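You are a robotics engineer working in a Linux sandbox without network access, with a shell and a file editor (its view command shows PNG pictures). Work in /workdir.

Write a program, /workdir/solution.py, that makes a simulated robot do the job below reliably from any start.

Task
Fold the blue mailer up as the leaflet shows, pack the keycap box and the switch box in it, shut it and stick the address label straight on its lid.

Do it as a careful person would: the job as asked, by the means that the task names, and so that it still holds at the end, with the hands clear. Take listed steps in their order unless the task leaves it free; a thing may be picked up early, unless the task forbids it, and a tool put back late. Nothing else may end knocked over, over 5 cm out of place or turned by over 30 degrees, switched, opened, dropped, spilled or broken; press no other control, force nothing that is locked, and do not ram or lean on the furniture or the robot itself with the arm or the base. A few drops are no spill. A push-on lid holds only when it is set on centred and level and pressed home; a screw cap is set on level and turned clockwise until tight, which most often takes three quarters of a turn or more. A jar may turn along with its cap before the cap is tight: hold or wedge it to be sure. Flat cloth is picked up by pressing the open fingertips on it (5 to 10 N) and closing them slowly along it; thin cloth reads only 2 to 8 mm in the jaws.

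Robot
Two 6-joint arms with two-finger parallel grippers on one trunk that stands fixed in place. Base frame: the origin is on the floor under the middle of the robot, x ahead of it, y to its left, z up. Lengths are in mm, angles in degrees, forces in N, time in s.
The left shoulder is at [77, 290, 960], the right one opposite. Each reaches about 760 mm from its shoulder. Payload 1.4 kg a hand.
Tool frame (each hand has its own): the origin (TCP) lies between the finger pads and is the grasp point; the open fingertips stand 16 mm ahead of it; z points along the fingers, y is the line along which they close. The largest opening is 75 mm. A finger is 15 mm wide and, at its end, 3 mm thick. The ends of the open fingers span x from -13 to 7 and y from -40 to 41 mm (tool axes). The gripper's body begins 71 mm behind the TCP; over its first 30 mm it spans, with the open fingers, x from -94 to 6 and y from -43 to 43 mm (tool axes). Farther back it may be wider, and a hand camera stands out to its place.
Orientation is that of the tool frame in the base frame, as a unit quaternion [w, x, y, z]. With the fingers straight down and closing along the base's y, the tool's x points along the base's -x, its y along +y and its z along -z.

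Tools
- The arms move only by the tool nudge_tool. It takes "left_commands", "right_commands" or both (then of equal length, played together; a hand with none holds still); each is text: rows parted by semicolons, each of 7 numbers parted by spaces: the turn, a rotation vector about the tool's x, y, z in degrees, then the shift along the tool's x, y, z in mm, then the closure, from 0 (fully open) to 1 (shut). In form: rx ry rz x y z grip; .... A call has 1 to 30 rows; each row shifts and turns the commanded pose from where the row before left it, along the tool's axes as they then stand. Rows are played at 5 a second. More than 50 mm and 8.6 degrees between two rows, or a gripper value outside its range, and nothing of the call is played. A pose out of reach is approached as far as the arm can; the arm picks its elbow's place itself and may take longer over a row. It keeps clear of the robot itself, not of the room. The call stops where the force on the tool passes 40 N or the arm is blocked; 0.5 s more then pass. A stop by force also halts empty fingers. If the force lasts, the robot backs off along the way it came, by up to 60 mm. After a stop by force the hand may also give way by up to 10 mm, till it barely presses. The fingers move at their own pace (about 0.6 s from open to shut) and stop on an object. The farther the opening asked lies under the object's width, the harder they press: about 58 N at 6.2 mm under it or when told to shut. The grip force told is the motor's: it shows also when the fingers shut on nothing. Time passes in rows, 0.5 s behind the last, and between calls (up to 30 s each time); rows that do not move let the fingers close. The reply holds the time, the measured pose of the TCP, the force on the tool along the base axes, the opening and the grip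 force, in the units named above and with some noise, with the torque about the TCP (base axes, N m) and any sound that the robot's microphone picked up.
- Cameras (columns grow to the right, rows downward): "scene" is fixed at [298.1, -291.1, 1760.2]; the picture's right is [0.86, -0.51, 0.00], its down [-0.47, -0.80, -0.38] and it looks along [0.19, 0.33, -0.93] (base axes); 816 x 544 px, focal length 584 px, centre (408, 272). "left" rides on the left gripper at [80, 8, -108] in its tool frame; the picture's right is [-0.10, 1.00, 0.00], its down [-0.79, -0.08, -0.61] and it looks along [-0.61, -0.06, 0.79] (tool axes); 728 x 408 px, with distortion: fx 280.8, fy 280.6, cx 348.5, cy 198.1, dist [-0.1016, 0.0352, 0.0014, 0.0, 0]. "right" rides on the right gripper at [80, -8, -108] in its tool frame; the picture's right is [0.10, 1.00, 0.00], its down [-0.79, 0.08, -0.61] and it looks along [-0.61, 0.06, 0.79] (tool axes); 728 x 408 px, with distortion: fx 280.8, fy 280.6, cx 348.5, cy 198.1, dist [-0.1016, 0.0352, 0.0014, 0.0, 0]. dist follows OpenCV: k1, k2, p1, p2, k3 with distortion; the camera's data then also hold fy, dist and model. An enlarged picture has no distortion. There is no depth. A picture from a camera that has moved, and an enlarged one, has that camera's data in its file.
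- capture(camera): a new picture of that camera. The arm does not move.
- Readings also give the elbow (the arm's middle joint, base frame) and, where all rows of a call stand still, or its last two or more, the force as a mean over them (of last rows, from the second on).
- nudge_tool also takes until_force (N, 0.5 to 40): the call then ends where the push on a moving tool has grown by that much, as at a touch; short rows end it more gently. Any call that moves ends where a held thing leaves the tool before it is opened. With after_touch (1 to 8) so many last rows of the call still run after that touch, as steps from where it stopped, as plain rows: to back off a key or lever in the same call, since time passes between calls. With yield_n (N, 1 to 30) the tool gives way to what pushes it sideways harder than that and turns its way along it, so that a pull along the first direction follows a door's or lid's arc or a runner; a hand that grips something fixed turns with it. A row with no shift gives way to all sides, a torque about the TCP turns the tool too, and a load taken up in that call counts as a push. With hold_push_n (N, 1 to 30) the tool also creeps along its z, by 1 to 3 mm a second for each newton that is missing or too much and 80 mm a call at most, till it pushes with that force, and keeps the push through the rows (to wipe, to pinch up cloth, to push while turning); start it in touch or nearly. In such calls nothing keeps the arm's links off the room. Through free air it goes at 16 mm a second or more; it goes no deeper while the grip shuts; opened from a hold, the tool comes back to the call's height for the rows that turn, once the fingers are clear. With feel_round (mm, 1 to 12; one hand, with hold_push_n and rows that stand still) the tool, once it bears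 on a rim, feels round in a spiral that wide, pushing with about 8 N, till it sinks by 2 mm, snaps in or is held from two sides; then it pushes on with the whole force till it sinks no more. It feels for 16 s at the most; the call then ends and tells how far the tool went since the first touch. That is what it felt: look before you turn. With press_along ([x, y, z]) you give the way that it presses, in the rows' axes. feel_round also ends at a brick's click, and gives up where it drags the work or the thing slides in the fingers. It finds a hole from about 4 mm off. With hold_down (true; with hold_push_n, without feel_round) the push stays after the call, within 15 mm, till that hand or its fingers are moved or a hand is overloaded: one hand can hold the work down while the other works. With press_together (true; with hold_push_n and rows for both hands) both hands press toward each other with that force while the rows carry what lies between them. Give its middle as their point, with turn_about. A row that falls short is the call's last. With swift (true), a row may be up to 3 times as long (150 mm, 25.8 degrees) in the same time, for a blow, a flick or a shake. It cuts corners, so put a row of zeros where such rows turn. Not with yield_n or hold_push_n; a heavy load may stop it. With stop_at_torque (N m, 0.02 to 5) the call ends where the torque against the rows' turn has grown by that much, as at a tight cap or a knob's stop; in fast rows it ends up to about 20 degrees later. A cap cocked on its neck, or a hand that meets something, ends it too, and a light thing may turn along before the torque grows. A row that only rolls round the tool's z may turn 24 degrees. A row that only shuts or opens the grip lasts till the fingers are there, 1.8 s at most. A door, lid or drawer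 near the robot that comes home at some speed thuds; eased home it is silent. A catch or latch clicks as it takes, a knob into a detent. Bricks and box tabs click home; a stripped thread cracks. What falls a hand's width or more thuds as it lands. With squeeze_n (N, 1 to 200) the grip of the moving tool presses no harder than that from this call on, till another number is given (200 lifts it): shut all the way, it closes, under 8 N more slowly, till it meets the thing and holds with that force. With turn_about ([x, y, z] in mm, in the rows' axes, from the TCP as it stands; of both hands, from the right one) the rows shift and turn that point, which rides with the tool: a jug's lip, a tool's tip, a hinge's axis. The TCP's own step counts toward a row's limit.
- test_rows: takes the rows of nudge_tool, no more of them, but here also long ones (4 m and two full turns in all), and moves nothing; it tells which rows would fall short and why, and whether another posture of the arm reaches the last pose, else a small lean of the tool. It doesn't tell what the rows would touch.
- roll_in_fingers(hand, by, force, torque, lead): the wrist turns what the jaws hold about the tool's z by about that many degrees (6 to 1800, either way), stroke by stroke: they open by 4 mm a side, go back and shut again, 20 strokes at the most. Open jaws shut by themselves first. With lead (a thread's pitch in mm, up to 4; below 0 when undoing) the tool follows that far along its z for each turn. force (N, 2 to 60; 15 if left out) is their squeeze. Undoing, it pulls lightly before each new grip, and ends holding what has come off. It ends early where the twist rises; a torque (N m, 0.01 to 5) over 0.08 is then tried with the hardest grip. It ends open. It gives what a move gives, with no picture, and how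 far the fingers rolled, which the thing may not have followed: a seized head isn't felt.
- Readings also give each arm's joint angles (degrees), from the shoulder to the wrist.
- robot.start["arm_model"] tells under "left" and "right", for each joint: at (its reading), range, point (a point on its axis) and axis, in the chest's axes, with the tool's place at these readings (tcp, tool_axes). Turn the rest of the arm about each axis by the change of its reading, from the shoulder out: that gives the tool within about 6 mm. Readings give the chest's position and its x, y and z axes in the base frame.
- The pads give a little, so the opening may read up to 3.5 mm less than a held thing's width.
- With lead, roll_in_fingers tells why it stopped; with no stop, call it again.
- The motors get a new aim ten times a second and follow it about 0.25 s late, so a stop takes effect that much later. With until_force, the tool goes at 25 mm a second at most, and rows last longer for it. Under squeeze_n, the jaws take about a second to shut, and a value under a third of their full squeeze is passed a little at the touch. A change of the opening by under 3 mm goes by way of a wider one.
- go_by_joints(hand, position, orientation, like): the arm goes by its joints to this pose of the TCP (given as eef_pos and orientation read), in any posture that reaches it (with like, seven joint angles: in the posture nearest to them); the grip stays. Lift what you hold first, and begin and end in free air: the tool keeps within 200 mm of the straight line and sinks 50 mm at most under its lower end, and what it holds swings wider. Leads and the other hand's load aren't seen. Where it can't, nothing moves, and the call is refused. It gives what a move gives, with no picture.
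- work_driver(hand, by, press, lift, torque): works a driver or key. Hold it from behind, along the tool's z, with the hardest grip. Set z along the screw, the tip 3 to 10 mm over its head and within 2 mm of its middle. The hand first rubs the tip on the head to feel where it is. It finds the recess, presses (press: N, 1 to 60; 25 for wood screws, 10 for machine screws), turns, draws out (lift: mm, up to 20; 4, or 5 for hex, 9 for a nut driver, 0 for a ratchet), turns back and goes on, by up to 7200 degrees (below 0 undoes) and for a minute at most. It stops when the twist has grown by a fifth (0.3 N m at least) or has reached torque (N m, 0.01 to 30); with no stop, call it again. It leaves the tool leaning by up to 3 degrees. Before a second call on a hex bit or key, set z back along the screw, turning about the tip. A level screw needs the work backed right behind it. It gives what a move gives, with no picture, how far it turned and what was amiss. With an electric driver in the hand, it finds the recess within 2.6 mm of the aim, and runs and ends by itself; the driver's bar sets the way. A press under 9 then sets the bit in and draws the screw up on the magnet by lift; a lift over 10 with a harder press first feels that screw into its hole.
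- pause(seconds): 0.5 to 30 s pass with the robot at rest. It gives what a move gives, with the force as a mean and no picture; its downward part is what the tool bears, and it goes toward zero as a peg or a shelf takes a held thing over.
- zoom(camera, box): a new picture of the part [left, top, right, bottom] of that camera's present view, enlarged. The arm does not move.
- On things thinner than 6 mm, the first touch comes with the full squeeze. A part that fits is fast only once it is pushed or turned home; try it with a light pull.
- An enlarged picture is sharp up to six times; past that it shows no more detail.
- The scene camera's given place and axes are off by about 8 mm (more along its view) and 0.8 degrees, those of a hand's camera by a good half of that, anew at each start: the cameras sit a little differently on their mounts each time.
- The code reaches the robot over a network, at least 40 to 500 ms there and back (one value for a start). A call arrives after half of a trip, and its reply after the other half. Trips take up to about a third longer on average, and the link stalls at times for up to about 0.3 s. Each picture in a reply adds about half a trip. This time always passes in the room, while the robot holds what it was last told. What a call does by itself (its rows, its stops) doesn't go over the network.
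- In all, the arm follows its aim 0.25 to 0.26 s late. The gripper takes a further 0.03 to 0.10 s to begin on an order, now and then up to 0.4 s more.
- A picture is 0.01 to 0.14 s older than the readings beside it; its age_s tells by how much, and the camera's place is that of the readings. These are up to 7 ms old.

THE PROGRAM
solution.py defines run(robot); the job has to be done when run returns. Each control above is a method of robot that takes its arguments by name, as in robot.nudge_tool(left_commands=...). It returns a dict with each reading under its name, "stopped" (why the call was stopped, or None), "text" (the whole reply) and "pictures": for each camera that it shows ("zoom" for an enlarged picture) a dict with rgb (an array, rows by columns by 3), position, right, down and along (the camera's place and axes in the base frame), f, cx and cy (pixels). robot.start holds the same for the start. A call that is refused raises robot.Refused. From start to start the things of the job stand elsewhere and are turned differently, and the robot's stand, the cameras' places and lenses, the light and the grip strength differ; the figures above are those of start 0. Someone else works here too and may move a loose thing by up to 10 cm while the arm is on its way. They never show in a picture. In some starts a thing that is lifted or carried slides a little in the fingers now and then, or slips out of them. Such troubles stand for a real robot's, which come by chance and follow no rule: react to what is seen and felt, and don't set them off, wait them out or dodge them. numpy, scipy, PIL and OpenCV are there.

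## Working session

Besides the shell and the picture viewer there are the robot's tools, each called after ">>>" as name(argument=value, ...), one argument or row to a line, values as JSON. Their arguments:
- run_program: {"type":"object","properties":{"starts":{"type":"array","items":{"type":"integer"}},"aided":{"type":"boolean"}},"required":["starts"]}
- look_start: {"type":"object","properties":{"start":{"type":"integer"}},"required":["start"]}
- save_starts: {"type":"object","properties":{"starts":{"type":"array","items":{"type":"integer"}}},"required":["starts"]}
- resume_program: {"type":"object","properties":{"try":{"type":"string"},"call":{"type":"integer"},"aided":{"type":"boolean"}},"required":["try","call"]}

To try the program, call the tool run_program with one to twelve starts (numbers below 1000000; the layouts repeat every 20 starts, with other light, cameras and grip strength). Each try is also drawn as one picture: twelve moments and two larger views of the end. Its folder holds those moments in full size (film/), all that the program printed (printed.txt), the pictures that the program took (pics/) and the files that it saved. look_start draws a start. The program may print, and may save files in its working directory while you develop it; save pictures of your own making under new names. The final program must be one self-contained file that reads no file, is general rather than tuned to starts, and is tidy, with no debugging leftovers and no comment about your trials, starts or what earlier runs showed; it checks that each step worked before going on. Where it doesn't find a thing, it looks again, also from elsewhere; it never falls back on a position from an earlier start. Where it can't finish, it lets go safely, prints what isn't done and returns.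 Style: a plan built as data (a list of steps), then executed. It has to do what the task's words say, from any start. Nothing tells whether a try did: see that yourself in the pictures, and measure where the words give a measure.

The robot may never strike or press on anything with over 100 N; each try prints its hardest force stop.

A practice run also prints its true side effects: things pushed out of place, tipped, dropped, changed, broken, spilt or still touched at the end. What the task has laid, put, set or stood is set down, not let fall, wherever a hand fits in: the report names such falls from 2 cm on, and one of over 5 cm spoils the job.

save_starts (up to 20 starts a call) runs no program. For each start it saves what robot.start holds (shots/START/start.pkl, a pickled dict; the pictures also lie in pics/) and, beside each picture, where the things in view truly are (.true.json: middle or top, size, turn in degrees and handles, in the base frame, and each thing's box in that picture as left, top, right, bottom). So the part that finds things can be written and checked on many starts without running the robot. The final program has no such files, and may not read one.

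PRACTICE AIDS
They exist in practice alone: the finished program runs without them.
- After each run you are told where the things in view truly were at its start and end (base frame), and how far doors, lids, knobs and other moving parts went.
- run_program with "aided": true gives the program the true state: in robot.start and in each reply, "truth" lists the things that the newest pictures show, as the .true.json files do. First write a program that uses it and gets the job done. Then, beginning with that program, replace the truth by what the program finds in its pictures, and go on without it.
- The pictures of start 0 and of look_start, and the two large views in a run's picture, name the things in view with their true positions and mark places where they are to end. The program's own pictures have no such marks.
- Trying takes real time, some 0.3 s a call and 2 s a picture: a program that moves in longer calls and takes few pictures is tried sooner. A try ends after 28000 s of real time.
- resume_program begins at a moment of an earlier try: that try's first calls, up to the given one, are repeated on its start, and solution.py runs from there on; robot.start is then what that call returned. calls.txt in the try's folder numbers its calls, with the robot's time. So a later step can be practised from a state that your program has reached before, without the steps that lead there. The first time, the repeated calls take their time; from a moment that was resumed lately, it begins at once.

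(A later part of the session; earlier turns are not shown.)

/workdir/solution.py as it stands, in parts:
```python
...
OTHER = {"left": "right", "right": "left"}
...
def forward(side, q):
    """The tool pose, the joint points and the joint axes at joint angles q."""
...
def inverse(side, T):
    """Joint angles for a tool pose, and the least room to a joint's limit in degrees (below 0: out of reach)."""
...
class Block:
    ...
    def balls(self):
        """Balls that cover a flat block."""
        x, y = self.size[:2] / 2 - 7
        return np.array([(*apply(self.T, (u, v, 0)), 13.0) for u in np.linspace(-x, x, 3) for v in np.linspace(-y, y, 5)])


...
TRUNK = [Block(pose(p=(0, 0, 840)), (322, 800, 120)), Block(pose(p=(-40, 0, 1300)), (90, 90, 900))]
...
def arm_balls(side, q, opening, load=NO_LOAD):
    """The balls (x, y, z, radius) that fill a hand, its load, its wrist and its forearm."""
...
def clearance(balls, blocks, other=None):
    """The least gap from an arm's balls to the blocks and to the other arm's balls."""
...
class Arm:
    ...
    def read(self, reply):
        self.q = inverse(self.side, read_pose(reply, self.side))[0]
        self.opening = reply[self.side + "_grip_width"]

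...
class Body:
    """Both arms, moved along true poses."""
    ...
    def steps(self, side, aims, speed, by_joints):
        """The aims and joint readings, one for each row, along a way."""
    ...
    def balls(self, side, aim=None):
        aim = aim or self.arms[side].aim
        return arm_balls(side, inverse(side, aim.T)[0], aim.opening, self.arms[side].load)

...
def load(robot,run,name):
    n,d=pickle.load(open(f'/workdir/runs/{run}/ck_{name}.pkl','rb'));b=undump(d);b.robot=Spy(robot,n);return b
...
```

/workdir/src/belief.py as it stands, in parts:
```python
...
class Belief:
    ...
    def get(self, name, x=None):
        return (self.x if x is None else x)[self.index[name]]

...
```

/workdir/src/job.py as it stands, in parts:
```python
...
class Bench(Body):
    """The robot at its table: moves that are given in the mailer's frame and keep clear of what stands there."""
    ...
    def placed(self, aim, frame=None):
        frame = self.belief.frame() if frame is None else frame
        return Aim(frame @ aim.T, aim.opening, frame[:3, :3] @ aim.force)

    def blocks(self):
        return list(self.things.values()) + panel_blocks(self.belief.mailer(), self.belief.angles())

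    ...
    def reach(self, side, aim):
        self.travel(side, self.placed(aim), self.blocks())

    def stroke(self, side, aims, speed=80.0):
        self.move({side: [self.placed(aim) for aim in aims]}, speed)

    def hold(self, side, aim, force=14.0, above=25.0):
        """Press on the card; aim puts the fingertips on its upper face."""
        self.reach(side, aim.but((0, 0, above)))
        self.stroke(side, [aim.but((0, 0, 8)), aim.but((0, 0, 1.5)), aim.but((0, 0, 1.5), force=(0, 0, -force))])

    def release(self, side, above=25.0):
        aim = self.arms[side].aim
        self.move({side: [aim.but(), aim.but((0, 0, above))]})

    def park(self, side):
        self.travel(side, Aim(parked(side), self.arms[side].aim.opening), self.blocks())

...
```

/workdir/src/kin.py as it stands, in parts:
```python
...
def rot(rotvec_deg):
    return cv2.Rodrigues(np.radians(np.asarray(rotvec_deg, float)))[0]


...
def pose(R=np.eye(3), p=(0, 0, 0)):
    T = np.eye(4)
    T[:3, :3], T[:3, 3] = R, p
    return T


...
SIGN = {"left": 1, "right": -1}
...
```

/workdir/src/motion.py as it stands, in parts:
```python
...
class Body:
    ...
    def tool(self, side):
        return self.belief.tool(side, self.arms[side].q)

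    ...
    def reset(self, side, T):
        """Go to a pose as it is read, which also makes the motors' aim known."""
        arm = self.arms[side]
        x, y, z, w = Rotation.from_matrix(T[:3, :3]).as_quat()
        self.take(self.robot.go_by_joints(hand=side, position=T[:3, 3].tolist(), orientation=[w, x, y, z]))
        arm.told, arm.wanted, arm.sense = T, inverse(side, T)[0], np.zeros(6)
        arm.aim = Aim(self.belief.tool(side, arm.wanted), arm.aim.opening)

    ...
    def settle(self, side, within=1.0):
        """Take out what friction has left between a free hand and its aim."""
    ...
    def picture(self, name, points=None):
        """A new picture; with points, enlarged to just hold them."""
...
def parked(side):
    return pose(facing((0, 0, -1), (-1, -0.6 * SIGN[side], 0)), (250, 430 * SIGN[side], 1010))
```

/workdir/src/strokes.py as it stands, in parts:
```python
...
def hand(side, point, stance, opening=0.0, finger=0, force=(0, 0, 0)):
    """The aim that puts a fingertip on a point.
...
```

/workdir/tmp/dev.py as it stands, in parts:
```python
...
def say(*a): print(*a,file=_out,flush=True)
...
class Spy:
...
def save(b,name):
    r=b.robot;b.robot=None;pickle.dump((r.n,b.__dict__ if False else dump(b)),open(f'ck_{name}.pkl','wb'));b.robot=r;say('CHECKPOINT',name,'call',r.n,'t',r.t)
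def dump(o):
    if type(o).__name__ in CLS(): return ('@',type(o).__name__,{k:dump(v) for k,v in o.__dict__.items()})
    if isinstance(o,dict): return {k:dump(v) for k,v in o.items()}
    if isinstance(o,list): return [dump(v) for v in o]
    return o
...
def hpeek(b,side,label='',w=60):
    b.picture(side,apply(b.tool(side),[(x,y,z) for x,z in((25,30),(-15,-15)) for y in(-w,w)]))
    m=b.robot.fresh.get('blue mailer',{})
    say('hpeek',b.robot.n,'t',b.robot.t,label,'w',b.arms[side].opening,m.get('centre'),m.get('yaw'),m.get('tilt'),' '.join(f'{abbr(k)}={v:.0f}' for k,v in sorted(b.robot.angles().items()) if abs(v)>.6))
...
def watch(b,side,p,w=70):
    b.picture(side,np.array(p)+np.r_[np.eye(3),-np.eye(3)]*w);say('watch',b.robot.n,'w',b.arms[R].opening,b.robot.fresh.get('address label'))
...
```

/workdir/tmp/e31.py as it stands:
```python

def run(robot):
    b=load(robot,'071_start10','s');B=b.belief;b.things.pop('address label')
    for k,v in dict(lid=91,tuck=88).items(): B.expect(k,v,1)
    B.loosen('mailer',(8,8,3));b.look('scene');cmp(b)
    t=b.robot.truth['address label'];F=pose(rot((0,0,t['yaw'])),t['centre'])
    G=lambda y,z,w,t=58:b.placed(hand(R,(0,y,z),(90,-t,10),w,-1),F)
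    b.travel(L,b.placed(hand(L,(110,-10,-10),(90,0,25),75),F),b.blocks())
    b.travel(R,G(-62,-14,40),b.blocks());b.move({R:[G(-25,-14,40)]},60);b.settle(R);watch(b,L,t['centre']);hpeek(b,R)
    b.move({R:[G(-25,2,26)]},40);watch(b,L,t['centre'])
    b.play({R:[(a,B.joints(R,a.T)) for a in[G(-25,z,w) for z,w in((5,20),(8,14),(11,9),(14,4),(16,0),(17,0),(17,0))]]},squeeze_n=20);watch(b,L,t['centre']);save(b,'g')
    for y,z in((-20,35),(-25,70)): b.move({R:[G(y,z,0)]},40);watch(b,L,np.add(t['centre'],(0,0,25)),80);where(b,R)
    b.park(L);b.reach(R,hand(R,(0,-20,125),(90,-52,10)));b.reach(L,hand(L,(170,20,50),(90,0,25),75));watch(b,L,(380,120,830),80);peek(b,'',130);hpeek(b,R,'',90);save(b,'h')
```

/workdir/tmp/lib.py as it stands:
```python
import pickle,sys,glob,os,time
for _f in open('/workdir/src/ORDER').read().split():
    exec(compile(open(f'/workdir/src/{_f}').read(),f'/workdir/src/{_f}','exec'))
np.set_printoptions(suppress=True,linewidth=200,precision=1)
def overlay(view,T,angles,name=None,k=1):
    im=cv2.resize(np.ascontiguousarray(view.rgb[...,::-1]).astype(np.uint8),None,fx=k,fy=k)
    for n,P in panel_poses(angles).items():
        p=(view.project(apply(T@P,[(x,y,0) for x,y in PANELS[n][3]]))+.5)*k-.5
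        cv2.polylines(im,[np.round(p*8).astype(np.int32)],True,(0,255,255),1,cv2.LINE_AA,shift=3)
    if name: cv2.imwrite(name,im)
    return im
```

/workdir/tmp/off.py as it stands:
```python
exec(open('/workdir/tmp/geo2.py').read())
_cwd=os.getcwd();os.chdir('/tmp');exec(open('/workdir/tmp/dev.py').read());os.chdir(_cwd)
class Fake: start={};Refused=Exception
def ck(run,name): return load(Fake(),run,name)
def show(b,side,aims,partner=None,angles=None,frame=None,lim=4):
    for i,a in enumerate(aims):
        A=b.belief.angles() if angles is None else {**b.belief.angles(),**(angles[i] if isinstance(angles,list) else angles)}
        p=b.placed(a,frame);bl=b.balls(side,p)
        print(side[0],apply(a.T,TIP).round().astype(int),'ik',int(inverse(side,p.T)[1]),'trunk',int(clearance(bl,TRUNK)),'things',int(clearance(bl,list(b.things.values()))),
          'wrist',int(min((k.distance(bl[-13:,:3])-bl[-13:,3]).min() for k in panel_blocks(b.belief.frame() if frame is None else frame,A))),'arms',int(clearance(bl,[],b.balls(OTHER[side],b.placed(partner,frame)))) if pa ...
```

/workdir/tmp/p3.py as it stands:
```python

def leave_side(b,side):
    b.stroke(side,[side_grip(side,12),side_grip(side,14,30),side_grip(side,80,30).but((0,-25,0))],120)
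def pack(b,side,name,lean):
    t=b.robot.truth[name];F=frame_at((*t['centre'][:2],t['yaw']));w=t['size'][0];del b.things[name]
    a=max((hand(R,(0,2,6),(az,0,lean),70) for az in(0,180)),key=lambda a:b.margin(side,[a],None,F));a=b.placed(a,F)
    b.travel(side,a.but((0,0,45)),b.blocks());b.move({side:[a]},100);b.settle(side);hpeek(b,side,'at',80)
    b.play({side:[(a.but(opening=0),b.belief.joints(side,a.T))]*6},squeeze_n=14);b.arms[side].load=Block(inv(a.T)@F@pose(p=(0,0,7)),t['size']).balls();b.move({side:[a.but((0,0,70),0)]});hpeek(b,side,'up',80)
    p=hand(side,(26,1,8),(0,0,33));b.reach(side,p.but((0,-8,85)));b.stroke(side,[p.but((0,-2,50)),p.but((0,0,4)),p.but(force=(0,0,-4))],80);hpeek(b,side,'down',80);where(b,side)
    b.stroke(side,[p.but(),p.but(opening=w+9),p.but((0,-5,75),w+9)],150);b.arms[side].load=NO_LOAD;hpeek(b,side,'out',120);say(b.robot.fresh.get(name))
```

View /workdir/tmp/a.png

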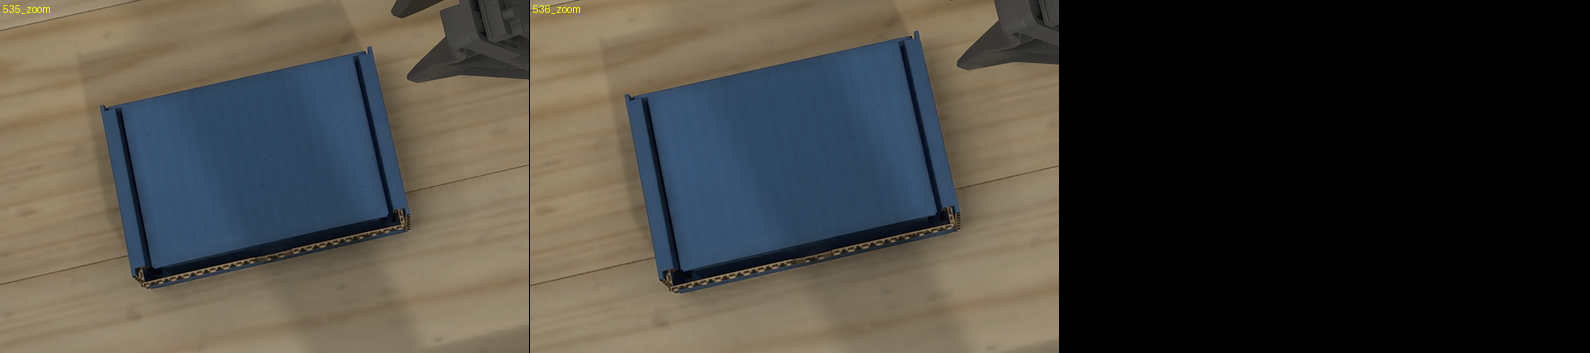

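```bash
cd /workdir && cat > tmp/dry0.py <<'E'
import os;os.chdir('/tmp');exec(compile(open('/workdir/solution.py').read(),'/workdir/solution.py','exec'))
import json
class Fake:
    Refused=Exception;start={'truth':json.load(open('/workdir/shots/10/pics/000_scene.true.json'))['things']}
def play(self,steps,**k):
    for s,w in steps.items():
        m=np.min([[inverse(s,forward(s,q)[0])[1]]+[clearance(arm_balls(s,q,a.opening),*z) for z in((TRUNK,),(list(self.things.values()),),([],self.balls(OTHER[s])))] for a,q in w],0)
        a=self.arms[s];a.aim,a.wanted=w[-1];a.q=a.wanted;a.opening=a.aim.opening
        if m.min()<10: print(s,a.aim.T[:3,3],'ik trunk things arm',m)
Body.play=play;Body.look=Body.picture=Body.settle=lambda *a,**k:None
peek=hpeek=watch=where=save=cmp=wait=lambda *a,**k:None
run(Fake());print('dry ok')
E
sed -i 's/hand(L,(110,-10,-10),(90,0,25),75)/hand(L,(120,-30,10),(70,0,38),75)/' tmp/e31.py; ./mk tmp/p1.py tmp/p2.py tmp/p3.py tmp/p4.py tmp/e31.py; python3 tmp/dry0.py 2>&1 | tail -12
```

```text
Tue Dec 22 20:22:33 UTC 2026
Traceback (most recent call last):
  File "/workdir/tmp/dry0.py", line 12, in <module>
    run(Fake());print('dry ok')
    ~~~^^^^^^^^
  File "/workdir/solution.py", line 1173, in run
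    b.travel(L,b.placed(hand(L,(120,-30,10),(70,0,38),75),F),b.blocks())
    ~~~~~~~~^^^^^^^^^^^^^^^^^^^^^^^^^^^^^^^^^^^^^^^^^^^^^^^^^^^^^^^^^^^^
  File "/workdir/solution.py", line 713, in travel
    raise Trouble(f"the {side} hand can't get there")
Trouble: the left hand can't get there
```

```bash
cd /workdir && cat > tmp/t.py <<'E'
exec(open('/workdir/tmp/off.py').read())
b=ck('071_start10','s');F=pose(rot((0,0,-86)),(466,-133,815));print(b.tool(R)[:3,3])
for st in((90,0,25),(70,0,38),(50,0,30)):
    a=b.placed(hand(L,(120,-30,10),st,75),F);print(inverse(L,a.T),clearance(b.balls(L,a),[],b.balls(R)),clearance(b.balls(L,a),b.blocks()))
E
python3 tmp/t.py
```

```text
[416.5  11.5 868.3]
(array([ 37.4,  42.1,  79.2,  41.6,  71.5, -45.8]), np.float64(46.43285640921267)) -32.9873373205661 7.2792745680174455
(array([ 36.1,  31.3, 103. ,  11.6,  72.1, -24.4]), np.float64(70.10522599307588)) -28.736659282858383 -6.890336175544303
(array([40. , 34.1, 95.4, 20.7, 87. , -5.2]), np.float64(67.31631693009331)) -35.232985597292206 7.750076617493743
```

```bash
cd /workdir && sed -i 's/b.travel(L,b.placed(hand(L,(120,-30,10),(70,0,38),75)/b.park(R);b.travel(L,b.placed(hand(L,(115,-10,5),(90,0,30),75)/' tmp/e31.py; ./mk tmp/p1.py tmp/p2.py tmp/p3.py tmp/p4.py tmp/e31.py; python3 tmp/dry0.py 2>&1 | tail -12
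```

```text
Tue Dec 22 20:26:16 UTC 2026
right [ 250. -430. 1010.] ik trunk things arm [  4.7 130.4  49.7 430.8]
right [ 438.4 -137.2  826.4] ik trunk things arm [21.3 24.7 13.7  2.2]
right [ 434.7 -137.5  836.4] ik trunk things arm [26.1 44.9 13.4  1.4]
right [ 427.8 -138.   840.4] ik trunk things arm [24.8 44.9 14.1  3.8]
right [ 432.8 -137.6  858.4] ik trunk things arm [25.3 51.4 24.9 -0.6]
right [ 427.8 -138.   893.4] ik trunk things arm [26.6 67.3 41.2 -2.8]
left [ 250.  430. 1010.] ik trunk things arm [  5.1 126.6 113.8  60. ]
left [398.  298.3 806.2] ik trunk things arm [  9.5 128.  320.3  50.9]
dry ok
```

```bash
cd /workdir && sed -i 's/hand(L,(115,-10,5),(90,0,30),75)/hand(L,(130,15,10),(98,0,30),75)/' tmp/e31.py; ./mk tmp/p1.py tmp/p2.py tmp/p3.py tmp/p4.py tmp/e31.py; python3 tmp/dry0.py 2>&1 | tail -5
```

```text
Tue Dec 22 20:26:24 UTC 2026
right [ 250. -430. 1010.] ik trunk things arm [  4.7 130.4  49.7 430.8]
left [472.4   5.3 839.1] ik trunk things arm [  8.9 149.   61.9 390.3]
left [ 250.  430. 1010.] ik trunk things arm [  5.1 126.6 134.9  85.1]
left [398.  298.3 806.2] ik trunk things arm [  9.5 128.  320.3  50.9]
dry ok
```

>>> resume_program(
  try="071_start10",
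  call=450,
  aided=true,
)

```text
start 10: the program ran to its end; ended at 853 s after 24 calls; force stops 0; side effects: post label is still touched; picture: runs/074_start10/film.png
truly, at the start (base frame, mm): blue mailer middle [302.0, 50.0, 741.0], turned -88.0 degrees; keycap box middle [575.0, 260.0, 748.0], turned -105.0 degrees; blue mailer inside top [306.0, 50.0, 743.0], turned -88.0 degrees; switch box middle [386.0, -183.0, 748.0], turned -41.0 degrees; address label middle [466.0, -133.0, 815.0], turned -86.0 degrees; blue mailer left back ear middle [377.0, 151.0, 741.0], turned to 0.0 degrees (shut 90.0, open 0.0); blue mailer left wall top middle [298.0, 191.0, 741.0], turned to -0.0 degrees (shut 90.0, open 0.0); blue mailer left outer wall middle [299.0, 159.0, 741.0], turned to -0.0 degrees (shut 90.0, open 0.0); blue mailer left inner wall middle [297.0, 222.0, 741.0], turned to -0.0 degrees (shut 90.0, open 0.0); blue mailer right inner wall middle [307.0, -121.0, 741.0], turned to -0.0 degrees (shut 90.0, open 0.0); blue mailer right wall top middle [306.0, -90.0, 741.0], turned to -0.0 degrees (shut 90.0, open 0.0); label feeder middle [509.0, -130.0, 777.0], turned -86.0 degrees; blue mailer left lid wing middle [456.0, 145.0, 741.0], turned to 0.0 degrees (shut 90.0, open 0.0); blue mailer right outer wall middle [305.0, -59.0, 741.0], turned to -0.0 degrees (shut 90.0, open 0.0); blue mailer right back ear middle [383.0, -46.0, 741.0], turned to 0.0 degrees (shut 90.0, open 0.0); blue mailer left front ear middle [222.0, 147.0, 741.0], turned to -0.0 degrees (shut 90.0, open 0.0)
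truly, at the end (base frame, mm): blue mailer middle [382.0, 120.0, 741.0], turned -90.0 degrees; address label middle [386.0, 129.0, 839.0], turned -89.0 degrees; blue mailer lid middle [383.0, 120.0, 796.0], turned to 91.4 degrees (shut 90.0, open 0.0); blue mailer left wall top middle [383.0, 198.0, 799.0], turned to 79.4 degrees (shut 90.0, open 0.0); blue mailer left outer wall middle [383.0, 201.0, 770.0], turned to 89.6 degrees (shut 90.0, open 0.0); blue mailer tuck flap middle [334.0, 121.0, 769.0], turned to 88.0 degrees (shut 90.0, open 0.0); blue mailer front wall middle [328.0, 121.0, 769.0], turned to 82.2 degrees (shut 90.0, open 0.0); blue mailer left inner wall middle [382.0, 194.0, 772.0], turned to 99.8 degrees (shut 90.0, open 0.0); blue mailer right wall top middle [382.0, 43.0, 799.0], turned to 81.2 degrees (shut 90.0, open 0.0); blue mailer left lid wing middle [383.0, 186.0, 776.0], turned to 98.7 degrees (shut 90.0, open 0.0); blue mailer left front ear middle [350.0, 198.0, 771.0], turned to 89.5 degrees (shut 90.0, open 0.0); blue mailer right lid wing middle [383.0, 56.0, 776.0], turned to 103.3 degrees (shut 90.0, open 0.0); blue mailer right front ear middle [350.0, 44.0, 771.0], turned to 89.8 degrees (shut 90.0, open 0.0); blue mailer right inner wall middle [382.0, 47.0, 772.0], turned to 98.0 degrees (shut 90.0, open 0.0); blue mailer back wall middle [432.0, 120.0, 770.0], turned to 91.3 degrees (shut 90.0, open 0.0); blue mailer right outer wall middle [382.0, 40.0, 770.0], turned to 89.6 degrees (shut 90.0, open 0.0)
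truly, parts that move: blue mailer left back ear turns from 90 (shut) to 0 (open) degrees: 0 at the start, 0 to 0 on the way, 0 at the end; blue mailer left wall top turns from 90 (shut) to 0 (open) degrees: -0 at the start, -0 to 79.4 on the way, 79.4 at the end; blue mailer left outer wall turns from 90 (shut) to 0 (open) degrees: -0 at the start, -0 to 89.6 on the way, 89.6 at the end; blue mailer left inner wall turns from 90 (shut) to 0 (open) degrees: -0 at the start, -0 to 99.8 on the way, 99.8 at the end; blue mailer right inner wall turns from 90 (shut) to 0 (open) degrees: -0 at the start, -0 to 98 on the way, 98 at the end; blue mailer right wall top turns from 90 (shut) to 0 (open) degrees: -0 at the start, -0 to 81.2 on the way, 81.2 at the end; blue mailer left lid wing turns from 90 (shut) to 0 (open) degrees: 0 at the start, 0 to 98.7 on the way, 98.7 at the end; blue mailer right outer wall turns from 90 (shut) to 0 (open) degrees: -0 at the start, -0 to 89.6 on the way, 89.6 at the end
```

```bash
cd /workdir && HIDE='LFE|LBE|RFE|RBE|LI|LO|LT|RI|RO|RT' ./last 9 3 530
```

```text
runs/074_start10
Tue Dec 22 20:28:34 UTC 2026
cmp 451 t 0  [386.6 121.8 -89.9] [382.0, 120.0, 741.0] -90.0 0 front=82/82 back=91/91 lid=91/91 tuck=88/88 LW=95/99 RW=95/103
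watch 459 w 40.4 {'name': 'address label', 'centre': [466.0, -133.0, 815.0], 'size': [56.0, 80.0, 0.0], 'yaw': -86.0, 'tilt': 0, 'foot_top_z': [815.0, 816.0]}
hpeek 460 t 833.6  w 40.4 [382.0, 120.0, 741.0] -90.0 0 back=91 front=82 LW=99 lid=91 tuck=88
watch 462 w 25.7 {'name': 'address label', 'centre': [466.0, -133.0, 815.0], 'size': [56.0, 80.0, 0.0], 'yaw': -86.0, 'tilt': 0, 'foot_top_z': [815.0, 816.0]}
watch 464 w 0.4 {'name': 'address label', 'centre': [468.0, -133.0, 823.0], 'size': [56.0, 80.0, 0.0], 'yaw': -86.0, 'tilt': 0, 'foot_top_z': [815.0, 830.0]}
CHECKPOINT g call 464 t 838.7
watch 466 w 0.4 {'name': 'address label', 'centre': [472.0, -128.0, 832.0], 'size': [56.0, 80.0, 0.0], 'yaw': -86.0, 'tilt': 23, 'foot_top_z': [815.0, 848.0]}
   right  aim [256.3  59.2 108.5] is [255.7  59.3 105.5] lag [-0.3 -1.2 -0.3  0.6 -0.5 -0.2] F [-0.7 -0.7 -5.5] w 0.4
watch 468 w 0.4 {'name': 'address label', 'centre': [466.0, -128.0, 861.0], 'size': [56.0, 80.0, 0.0], 'yaw': -86.0, 'tilt': 37, 'foot_top_z': [837.0, 885.0]}
   right  aim [256.6  54.2 143.5] is [256.1  55.1 140.8] lag [ 0.2 -1.3 -0.   0.3  0.3  0.6] F [-0.4  1.6 -2.8] w 0.4
watch 472 w 0.4 {'name': 'address label', 'centre': [385.0, 129.0, 839.0], 'size': [56.0, 80.0, 0.0], 'yaw': -89.0, 'tilt': 43, 'foot_top_z': [812.0, 866.0]}
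peek 473 t 851.0  [382.0, 120.0, 741.0] -90.0 0 back=91 front=82 LW=99 lid=91 RW=103 tuck=88
hpeek 474 t 851.0  w 0.4 [382.0, 120.0, 741.0] -90.0 0 back=91 front=82 LW=99 lid=91 tuck=88
CHECKPOINT h call 474 t 851.0
```

View /workdir/tmp/a.png

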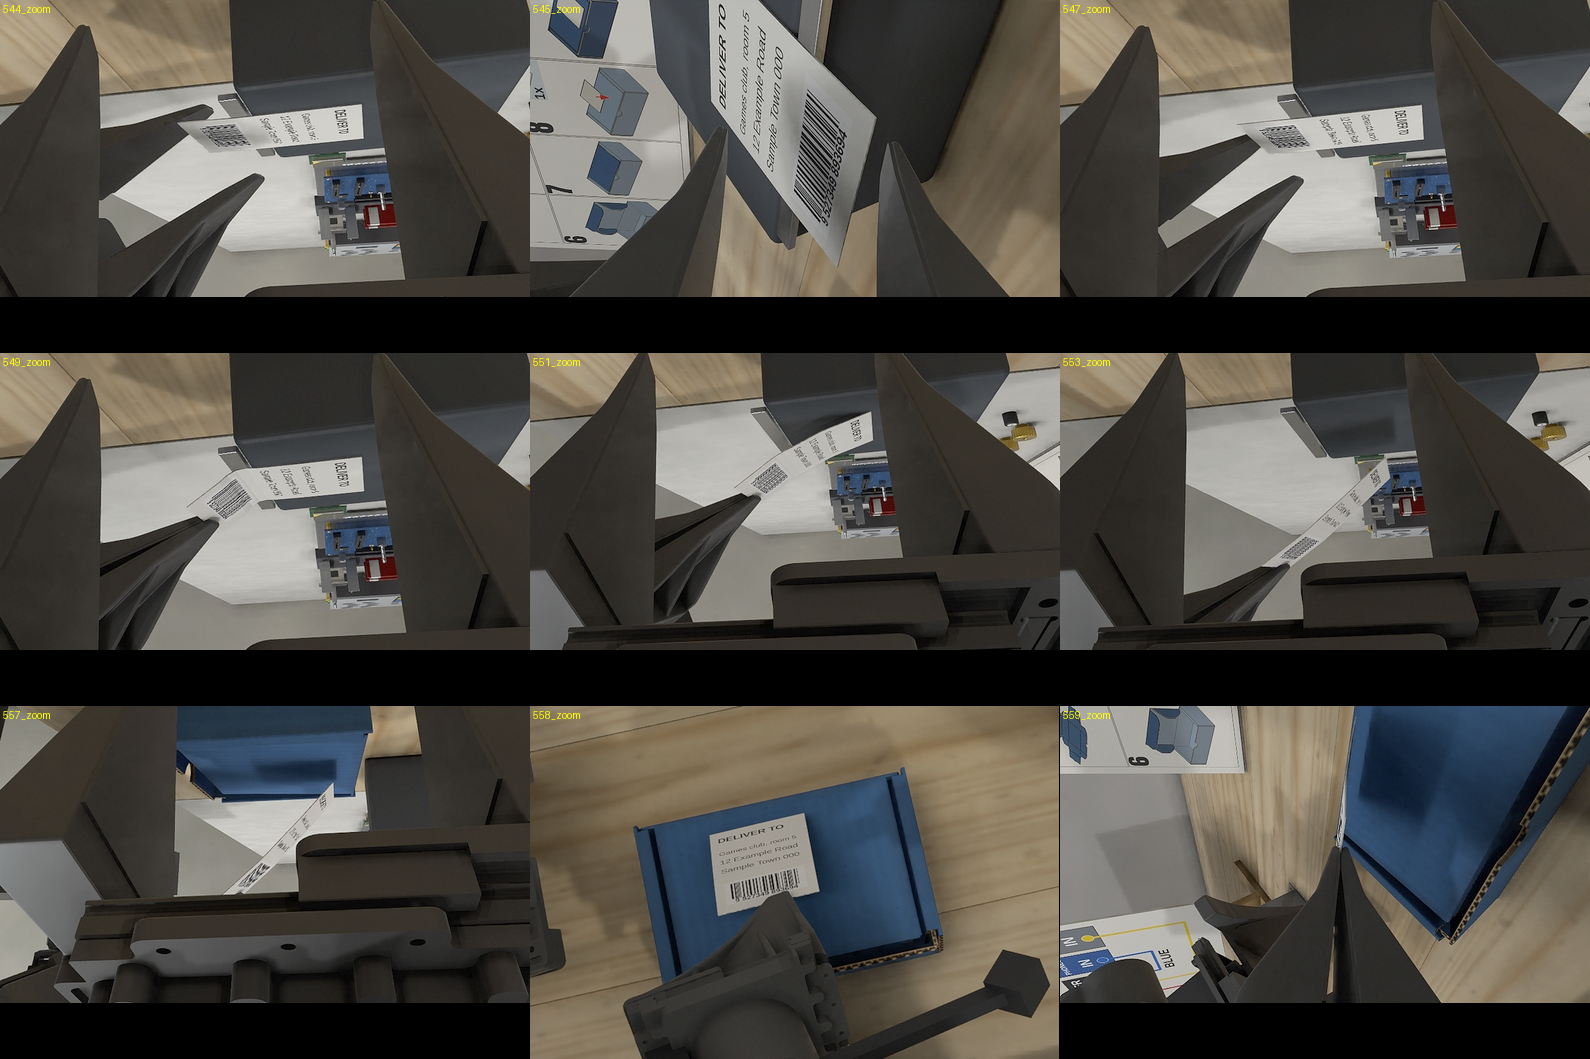

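```bash
cd /workdir && cat > tmp/e32.py <<'E'

def run(robot):
    b=load(robot,'074_start10','h');B=b.belief
    def see(l): peek(b,l,90);say(b.robot.fresh.get('address label'))
    H=lambda y,z,w=0:hand(R,(9,y,z),(90,-52,10),w,-1)
    b.stroke(R,[H(-11,122),H(-11,113)],40);b.settle(R);see('touch')
    b.stroke(R,[H(-21,99),H(-27,86),H(-29,75)],40);see('laid');watch(b,L,(380,120,805),60)
    P=lambda y,w:hand(L,(0,y,57.5),(90,0,35),w)
    b.hold(L,hand(L,(5,14,57.5),(110,0,40),22),5,30);see('pinned')
    b.stroke(R,[H(-29,75,10)],40);b.stroke(R,[H(-38,70,10)],30);hpeek(b,R);b.stroke(R,[H(-60,75,10),H(-70,110,10)],30);hpeek(b,R);b.park(R);see('off');b.release(L,30)
    for y in(27,1,-25):
        a=hand(L,(0,y,57),(0,0,10),34);b.hold(L,a,6,25);b.release(L,20);say(b.heard)
    b.park(L);see('end');b.reach(L,hand(L,(150,0,35),(90,0,25),75));watch(b,L,(380,120,800),60);save(b,'l')
E
./mk tmp/p1.py tmp/p2.py tmp/p3.py tmp/p4.py tmp/e32.py; sed -i 's/^peek=hpeek/Spy.fresh={}\npeek=hpeek/' tmp/dry0.py; python3 tmp/dry0.py 2>&1 | tail -8
```

```text
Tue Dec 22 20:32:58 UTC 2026
right [ 250. -430. 1010.] ik trunk things arm [  4.7  43.2 135.6  45.9]
left [ 250.  430. 1010.] ik trunk things arm [  5.1 108.1 236.6 501.2]
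dry ok
```

>>> resume_program(
  try="074_start10",
  call=474,
  aided=true,
)

```text
start 10: the program ran to its end; ended at 900 s after 32 calls; force stops 0; side effects: none; picture: runs/075_start10/film.png
truly, at the start (base frame, mm): blue mailer middle [302.0, 50.0, 741.0], turned -88.0 degrees; keycap box middle [575.0, 260.0, 748.0], turned -105.0 degrees; blue mailer inside top [306.0, 50.0, 743.0], turned -88.0 degrees; switch box middle [386.0, -183.0, 748.0], turned -41.0 degrees; address label middle [466.0, -133.0, 815.0], turned -86.0 degrees; blue mailer left back ear middle [377.0, 151.0, 741.0], turned to 0.0 degrees (shut 90.0, open 0.0); blue mailer left wall top middle [298.0, 191.0, 741.0], turned to -0.0 degrees (shut 90.0, open 0.0); blue mailer left outer wall middle [299.0, 159.0, 741.0], turned to -0.0 degrees (shut 90.0, open 0.0); blue mailer left inner wall middle [297.0, 222.0, 741.0], turned to -0.0 degrees (shut 90.0, open 0.0); blue mailer right inner wall middle [307.0, -121.0, 741.0], turned to -0.0 degrees (shut 90.0, open 0.0); blue mailer right wall top middle [306.0, -90.0, 741.0], turned to -0.0 degrees (shut 90.0, open 0.0); label feeder middle [509.0, -130.0, 777.0], turned -86.0 degrees; blue mailer left lid wing middle [456.0, 145.0, 741.0], turned to 0.0 degrees (shut 90.0, open 0.0); blue mailer right outer wall middle [305.0, -59.0, 741.0], turned to -0.0 degrees (shut 90.0, open 0.0); blue mailer right back ear middle [383.0, -46.0, 741.0], turned to 0.0 degrees (shut 90.0, open 0.0); blue mailer left front ear middle [222.0, 147.0, 741.0], turned to -0.0 degrees (shut 90.0, open 0.0)
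truly, at the end (base frame, mm): blue mailer middle [381.0, 120.0, 741.0], turned -90.0 degrees; blue mailer inside top [385.0, 120.0, 743.0], turned -90.0 degrees; address label middle [385.0, 115.0, 798.0], turned -90.0 degrees; blue mailer left outer wall middle [382.0, 200.0, 770.0], turned to 89.6 degrees (shut 90.0, open 0.0); blue mailer left wall top middle [382.0, 197.0, 799.0], turned to 79.4 degrees (shut 90.0, open 0.0); blue mailer left inner wall middle [382.0, 193.0, 772.0], turned to 99.8 degrees (shut 90.0, open 0.0); blue mailer left front ear middle [349.0, 197.0, 771.0], turned to 89.5 degrees (shut 90.0, open 0.0); blue mailer left lid wing middle [382.0, 186.0, 776.0], turned to 98.6 degrees (shut 90.0, open 0.0); blue mailer lid middle [381.0, 120.0, 796.0], turned to 91.4 degrees (shut 90.0, open 0.0); blue mailer tuck flap middle [333.0, 120.0, 769.0], turned to 88.0 degrees (shut 90.0, open 0.0); blue mailer back wall middle [431.0, 119.0, 770.0], turned to 91.3 degrees (shut 90.0, open 0.0); blue mailer front wall middle [327.0, 120.0, 769.0], turned to 82.2 degrees (shut 90.0, open 0.0); blue plug middle [391.0, 464.0, 748.0], turned 90.0 degrees; red plug middle [343.0, 464.0, 748.0], turned 90.0 degrees; blue mailer right inner wall middle [380.0, 46.0, 772.0], turned to 98.0 degrees (shut 90.0, open 0.0); blue mailer right wall top middle [380.0, 42.0, 799.0], turned to 81.2 degrees (shut 90.0, open 0.0)
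truly, parts that move: blue mailer left back ear turns from 90 (shut) to 0 (open) degrees: 0 at the start, 0 to 0 on the way, 0 at the end; blue mailer left wall top turns from 90 (shut) to 0 (open) degrees: -0 at the start, -0 to 79.4 on the way, 79.4 at the end; blue mailer left outer wall turns from 90 (shut) to 0 (open) degrees: -0 at the start, -0 to 89.6 on the way, 89.6 at the end; blue mailer left inner wall turns from 90 (shut) to 0 (open) degrees: -0 at the start, -0 to 99.8 on the way, 99.8 at the end; blue mailer right inner wall turns from 90 (shut) to 0 (open) degrees: -0 at the start, -0 to 98 on the way, 98 at the end; blue mailer right wall top turns from 90 (shut) to 0 (open) degrees: -0 at the start, -0 to 81.2 on the way, 81.2 at the end; blue mailer left lid wing turns from 90 (shut) to 0 (open) degrees: 0 at the start, 0 to 98.7 on the way, 98.6 at the end; blue mailer right outer wall turns from 90 (shut) to 0 (open) degrees: -0 at the start, -0 to 89.6 on the way, 89.6 at the end
```

```bash
cd /workdir && HIDE='LFE|LBE|RFE|RBE|LI|LO|LT|RI|RO|RT' ./last 9 3 530
```

```text
runs/075_start10
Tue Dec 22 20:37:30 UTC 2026
peek 479 t 857.8 touch [382.0, 120.0, 741.0] -90.0 0 back=91 front=82 LW=99 lid=91 RW=103 tuck=88
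{'name': 'address label', 'centre': [395.0, 119.0, 827.0], 'size': [56.0, 80.0, 0.0], 'yaw': -89.0, 'tilt': 43, 'foot_top_z': [800.0, 854.0]}
peek 481 t 860.6 laid [382.0, 120.0, 741.0] -90.0 0 back=91 front=82 LW=99 lid=91 RW=103 tuck=88
{'name': 'address label', 'centre': [388.0, 116.0, 808.0], 'size': [56.0, 80.0, 0.0], 'yaw': -90.0, 'tilt': 2, 'foot_top_z': [799.0, 817.0]}
watch 482 w 0.4 {'name': 'address label', 'centre': [388.0, 116.0, 808.0], 'size': [56.0, 80.0, 0.0], 'yaw': -90.0, 'tilt': 2, 'foot_top_z': [799.0, 817.0]}
peek 485 t 865.7 pinned [381.0, 120.0, 741.0] -90.0 0 back=91 front=82 LW=99 lid=90 RW=103 tuck=89
{'name': 'address label', 'centre': [388.0, 115.0, 807.0], 'size': [56.0, 80.0, 0.0], 'yaw': -90.0, 'tilt': 2, 'foot_top_z': [798.0, 816.0]}
hpeek 488 t 869.1  w 10.3 [381.0, 120.0, 741.0] -90.0 0 back=91 front=82 LW=99 lid=91 tuck=89
hpeek 490 t 872.7  w 10.3 [381.0, 120.0, 741.0] -90.0 0 back=91 front=82 LW=99 lid=91 tuck=88
peek 492 t 876.6 off [381.0, 120.0, 741.0] -90.0 0 back=91 front=82 LW=99 lid=91 RW=103 tuck=88
{'name': 'address label', 'centre': [385.0, 115.0, 798.0], 'size': [56.0, 80.0, 0.0], 'yaw': -90.0, 'tilt': 3, 'foot_top_z': [796.0, 800.0]}



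peek 504 t 896.3 end [381.0, 120.0, 741.0] -90.0 0 front=82 LW=99 lid=91
{'name': 'address label', 'centre': [385.0, 115.0, 798.0], 'size': [56.0, 80.0, 0.0], 'yaw': -90.0, 'tilt': 3, 'foot_top_z': [796.0, 800.0]}
watch 506 w 10.3 {'name': 'address label', 'centre': [385.0, 115.0, 798.0], 'size': [56.0, 80.0, 0.0], 'yaw': -90.0, 'tilt': 3, 'foot_top_z': [796.0, 800.0]}
CHECKPOINT l call 506 t 899.6
```

View /workdir/tmp/a.png

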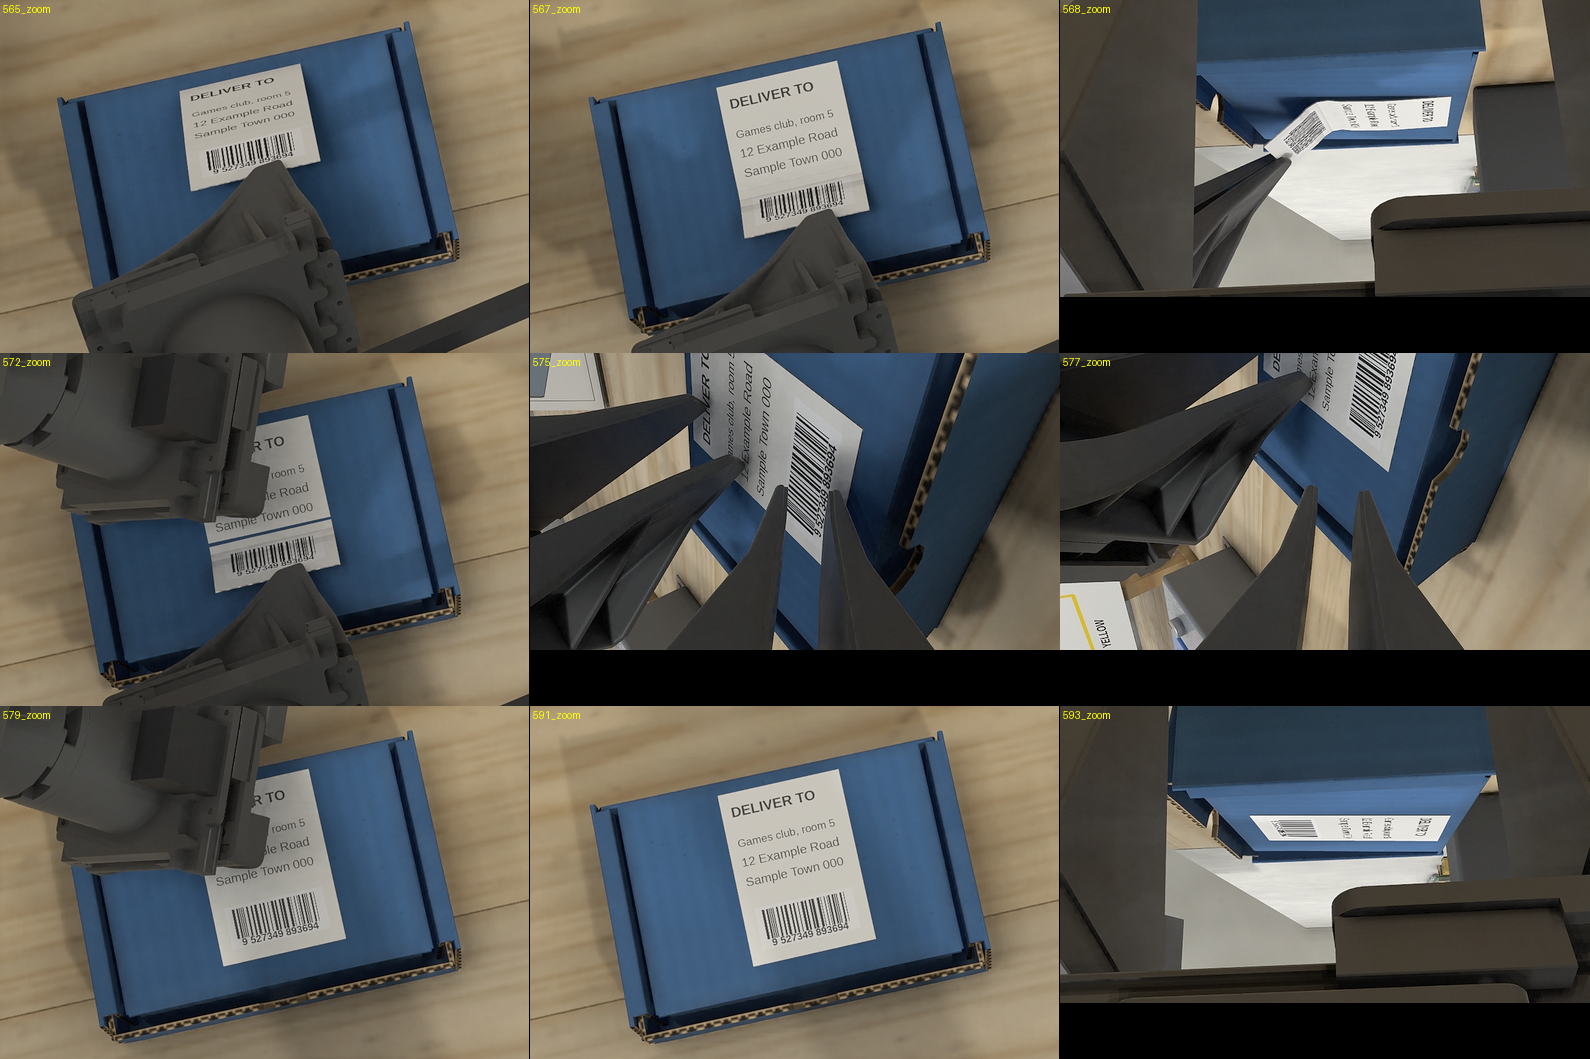

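```bash
cd /workdir && ls runs/075_start10 runs/075_start10/pics | tail -12; nproc; python3 - <<'E'
import json,glob,collections
S=collections.defaultdict(set)
for i in range(20):
  for f in glob.glob(f'/workdir/shots/{i}/pics/*.true.json'):
    for t in json.load(open(f))['things']:
        if not t['name'].startswith('blue mailer '): S[t['name']].add(tuple(t.get('size',())))
for k,v in S.items(): print(k,list(v)[:4])
E
cat > tmp/e33.py <<'E'

def run(robot):
    b=Bench(Spy(robot))
    for s in SIGN: b.reset(s,parked(s))
    v=b.picture('scene');z=b.picture('scene',[(x,y,740) for x in(170,720) for y in(-380,400)])
    pickle.dump((dump(v),dump(z),b.robot.truth),open('survey.pkl','wb'));save(b,'0')
E
./mk tmp/e33.py
```

```text
572_zoom.json
572_zoom.png
575_zoom.json
575_zoom.png
577_zoom.json
577_zoom.png
579_zoom.json
579_zoom.png
591_zoom.json
591_zoom.png
593_zoom.json
593_zoom.png
2
blue mailer [(160.0, 101.0, 3.0)]
keycap box [(46.0, 86.0, 17.0)]
switch box [(42.0, 76.0, 17.0)]
address label [(56.0, 80.0, 0.0)]
label feeder [(120.0, 118.0, 75.0)]
processor [(38.0, 38.0, 6.0)]
chip heat sink [(28.0, 28.0, 17.0)]
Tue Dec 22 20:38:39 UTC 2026
```

```bash
cd /workdir && cat tmp/plans.py | head -30; python3 tmp/plans.py; ls -la tmp/*.png | head
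```

```text
exec(open('/workdir/tmp/lib.py').read());import pickle
ims=[]
for s in range(20):
    st=pickle.load(open(f'/workdir/shots/{s}/start.pkl','rb'));v=View(st['pictures']['scene'])
    im,P=plan_view(v,v.told,740,(470,20),(350,520),3.3);im=np.ascontiguousarray(im[::-1,::-1].astype(np.uint8))
    px=lambda x,y:(int((540-y)/3.3),int((820-x)/3.3))
    for x in(300,400,500,600): cv2.line(im,px(x,-20),px(x,20),(255,0,0))
    for y in range(-300,301,100): cv2.line(im,px(380,y),px(420,y),(255,0,0))
    cv2.putText(im,str(s),(3,16),0,.6,(255,255,0),2);ims.append(im)
cv2.imwrite('/workdir/tmp/b.png',np.vstack([np.hstack(ims[i:i+5]) for i in range(0,20,5)])[...,::-1])
-rw-r--r-- 1 agent agent 1955218 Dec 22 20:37 tmp/a.png
-rw-r--r-- 1 agent agent 2128721 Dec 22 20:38 tmp/b.png
-rw-r--r-- 1 agent agent 2570279 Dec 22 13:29 tmp/m0.png
-rw-r--r-- 1 agent agent 2419965 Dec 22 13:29 tmp/m1.png
-rw-r--r-- 1 agent agent 2378121 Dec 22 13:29 tmp/m2.png
-rw-r--r-- 1 agent agent 2532573 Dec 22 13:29 tmp/m3.png
-rw-r--r-- 1 agent agent 2392892 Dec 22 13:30 tmp/m4.png
-rw-r--r-- 1 agent agent 1879308 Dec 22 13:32 tmp/rect.png
```

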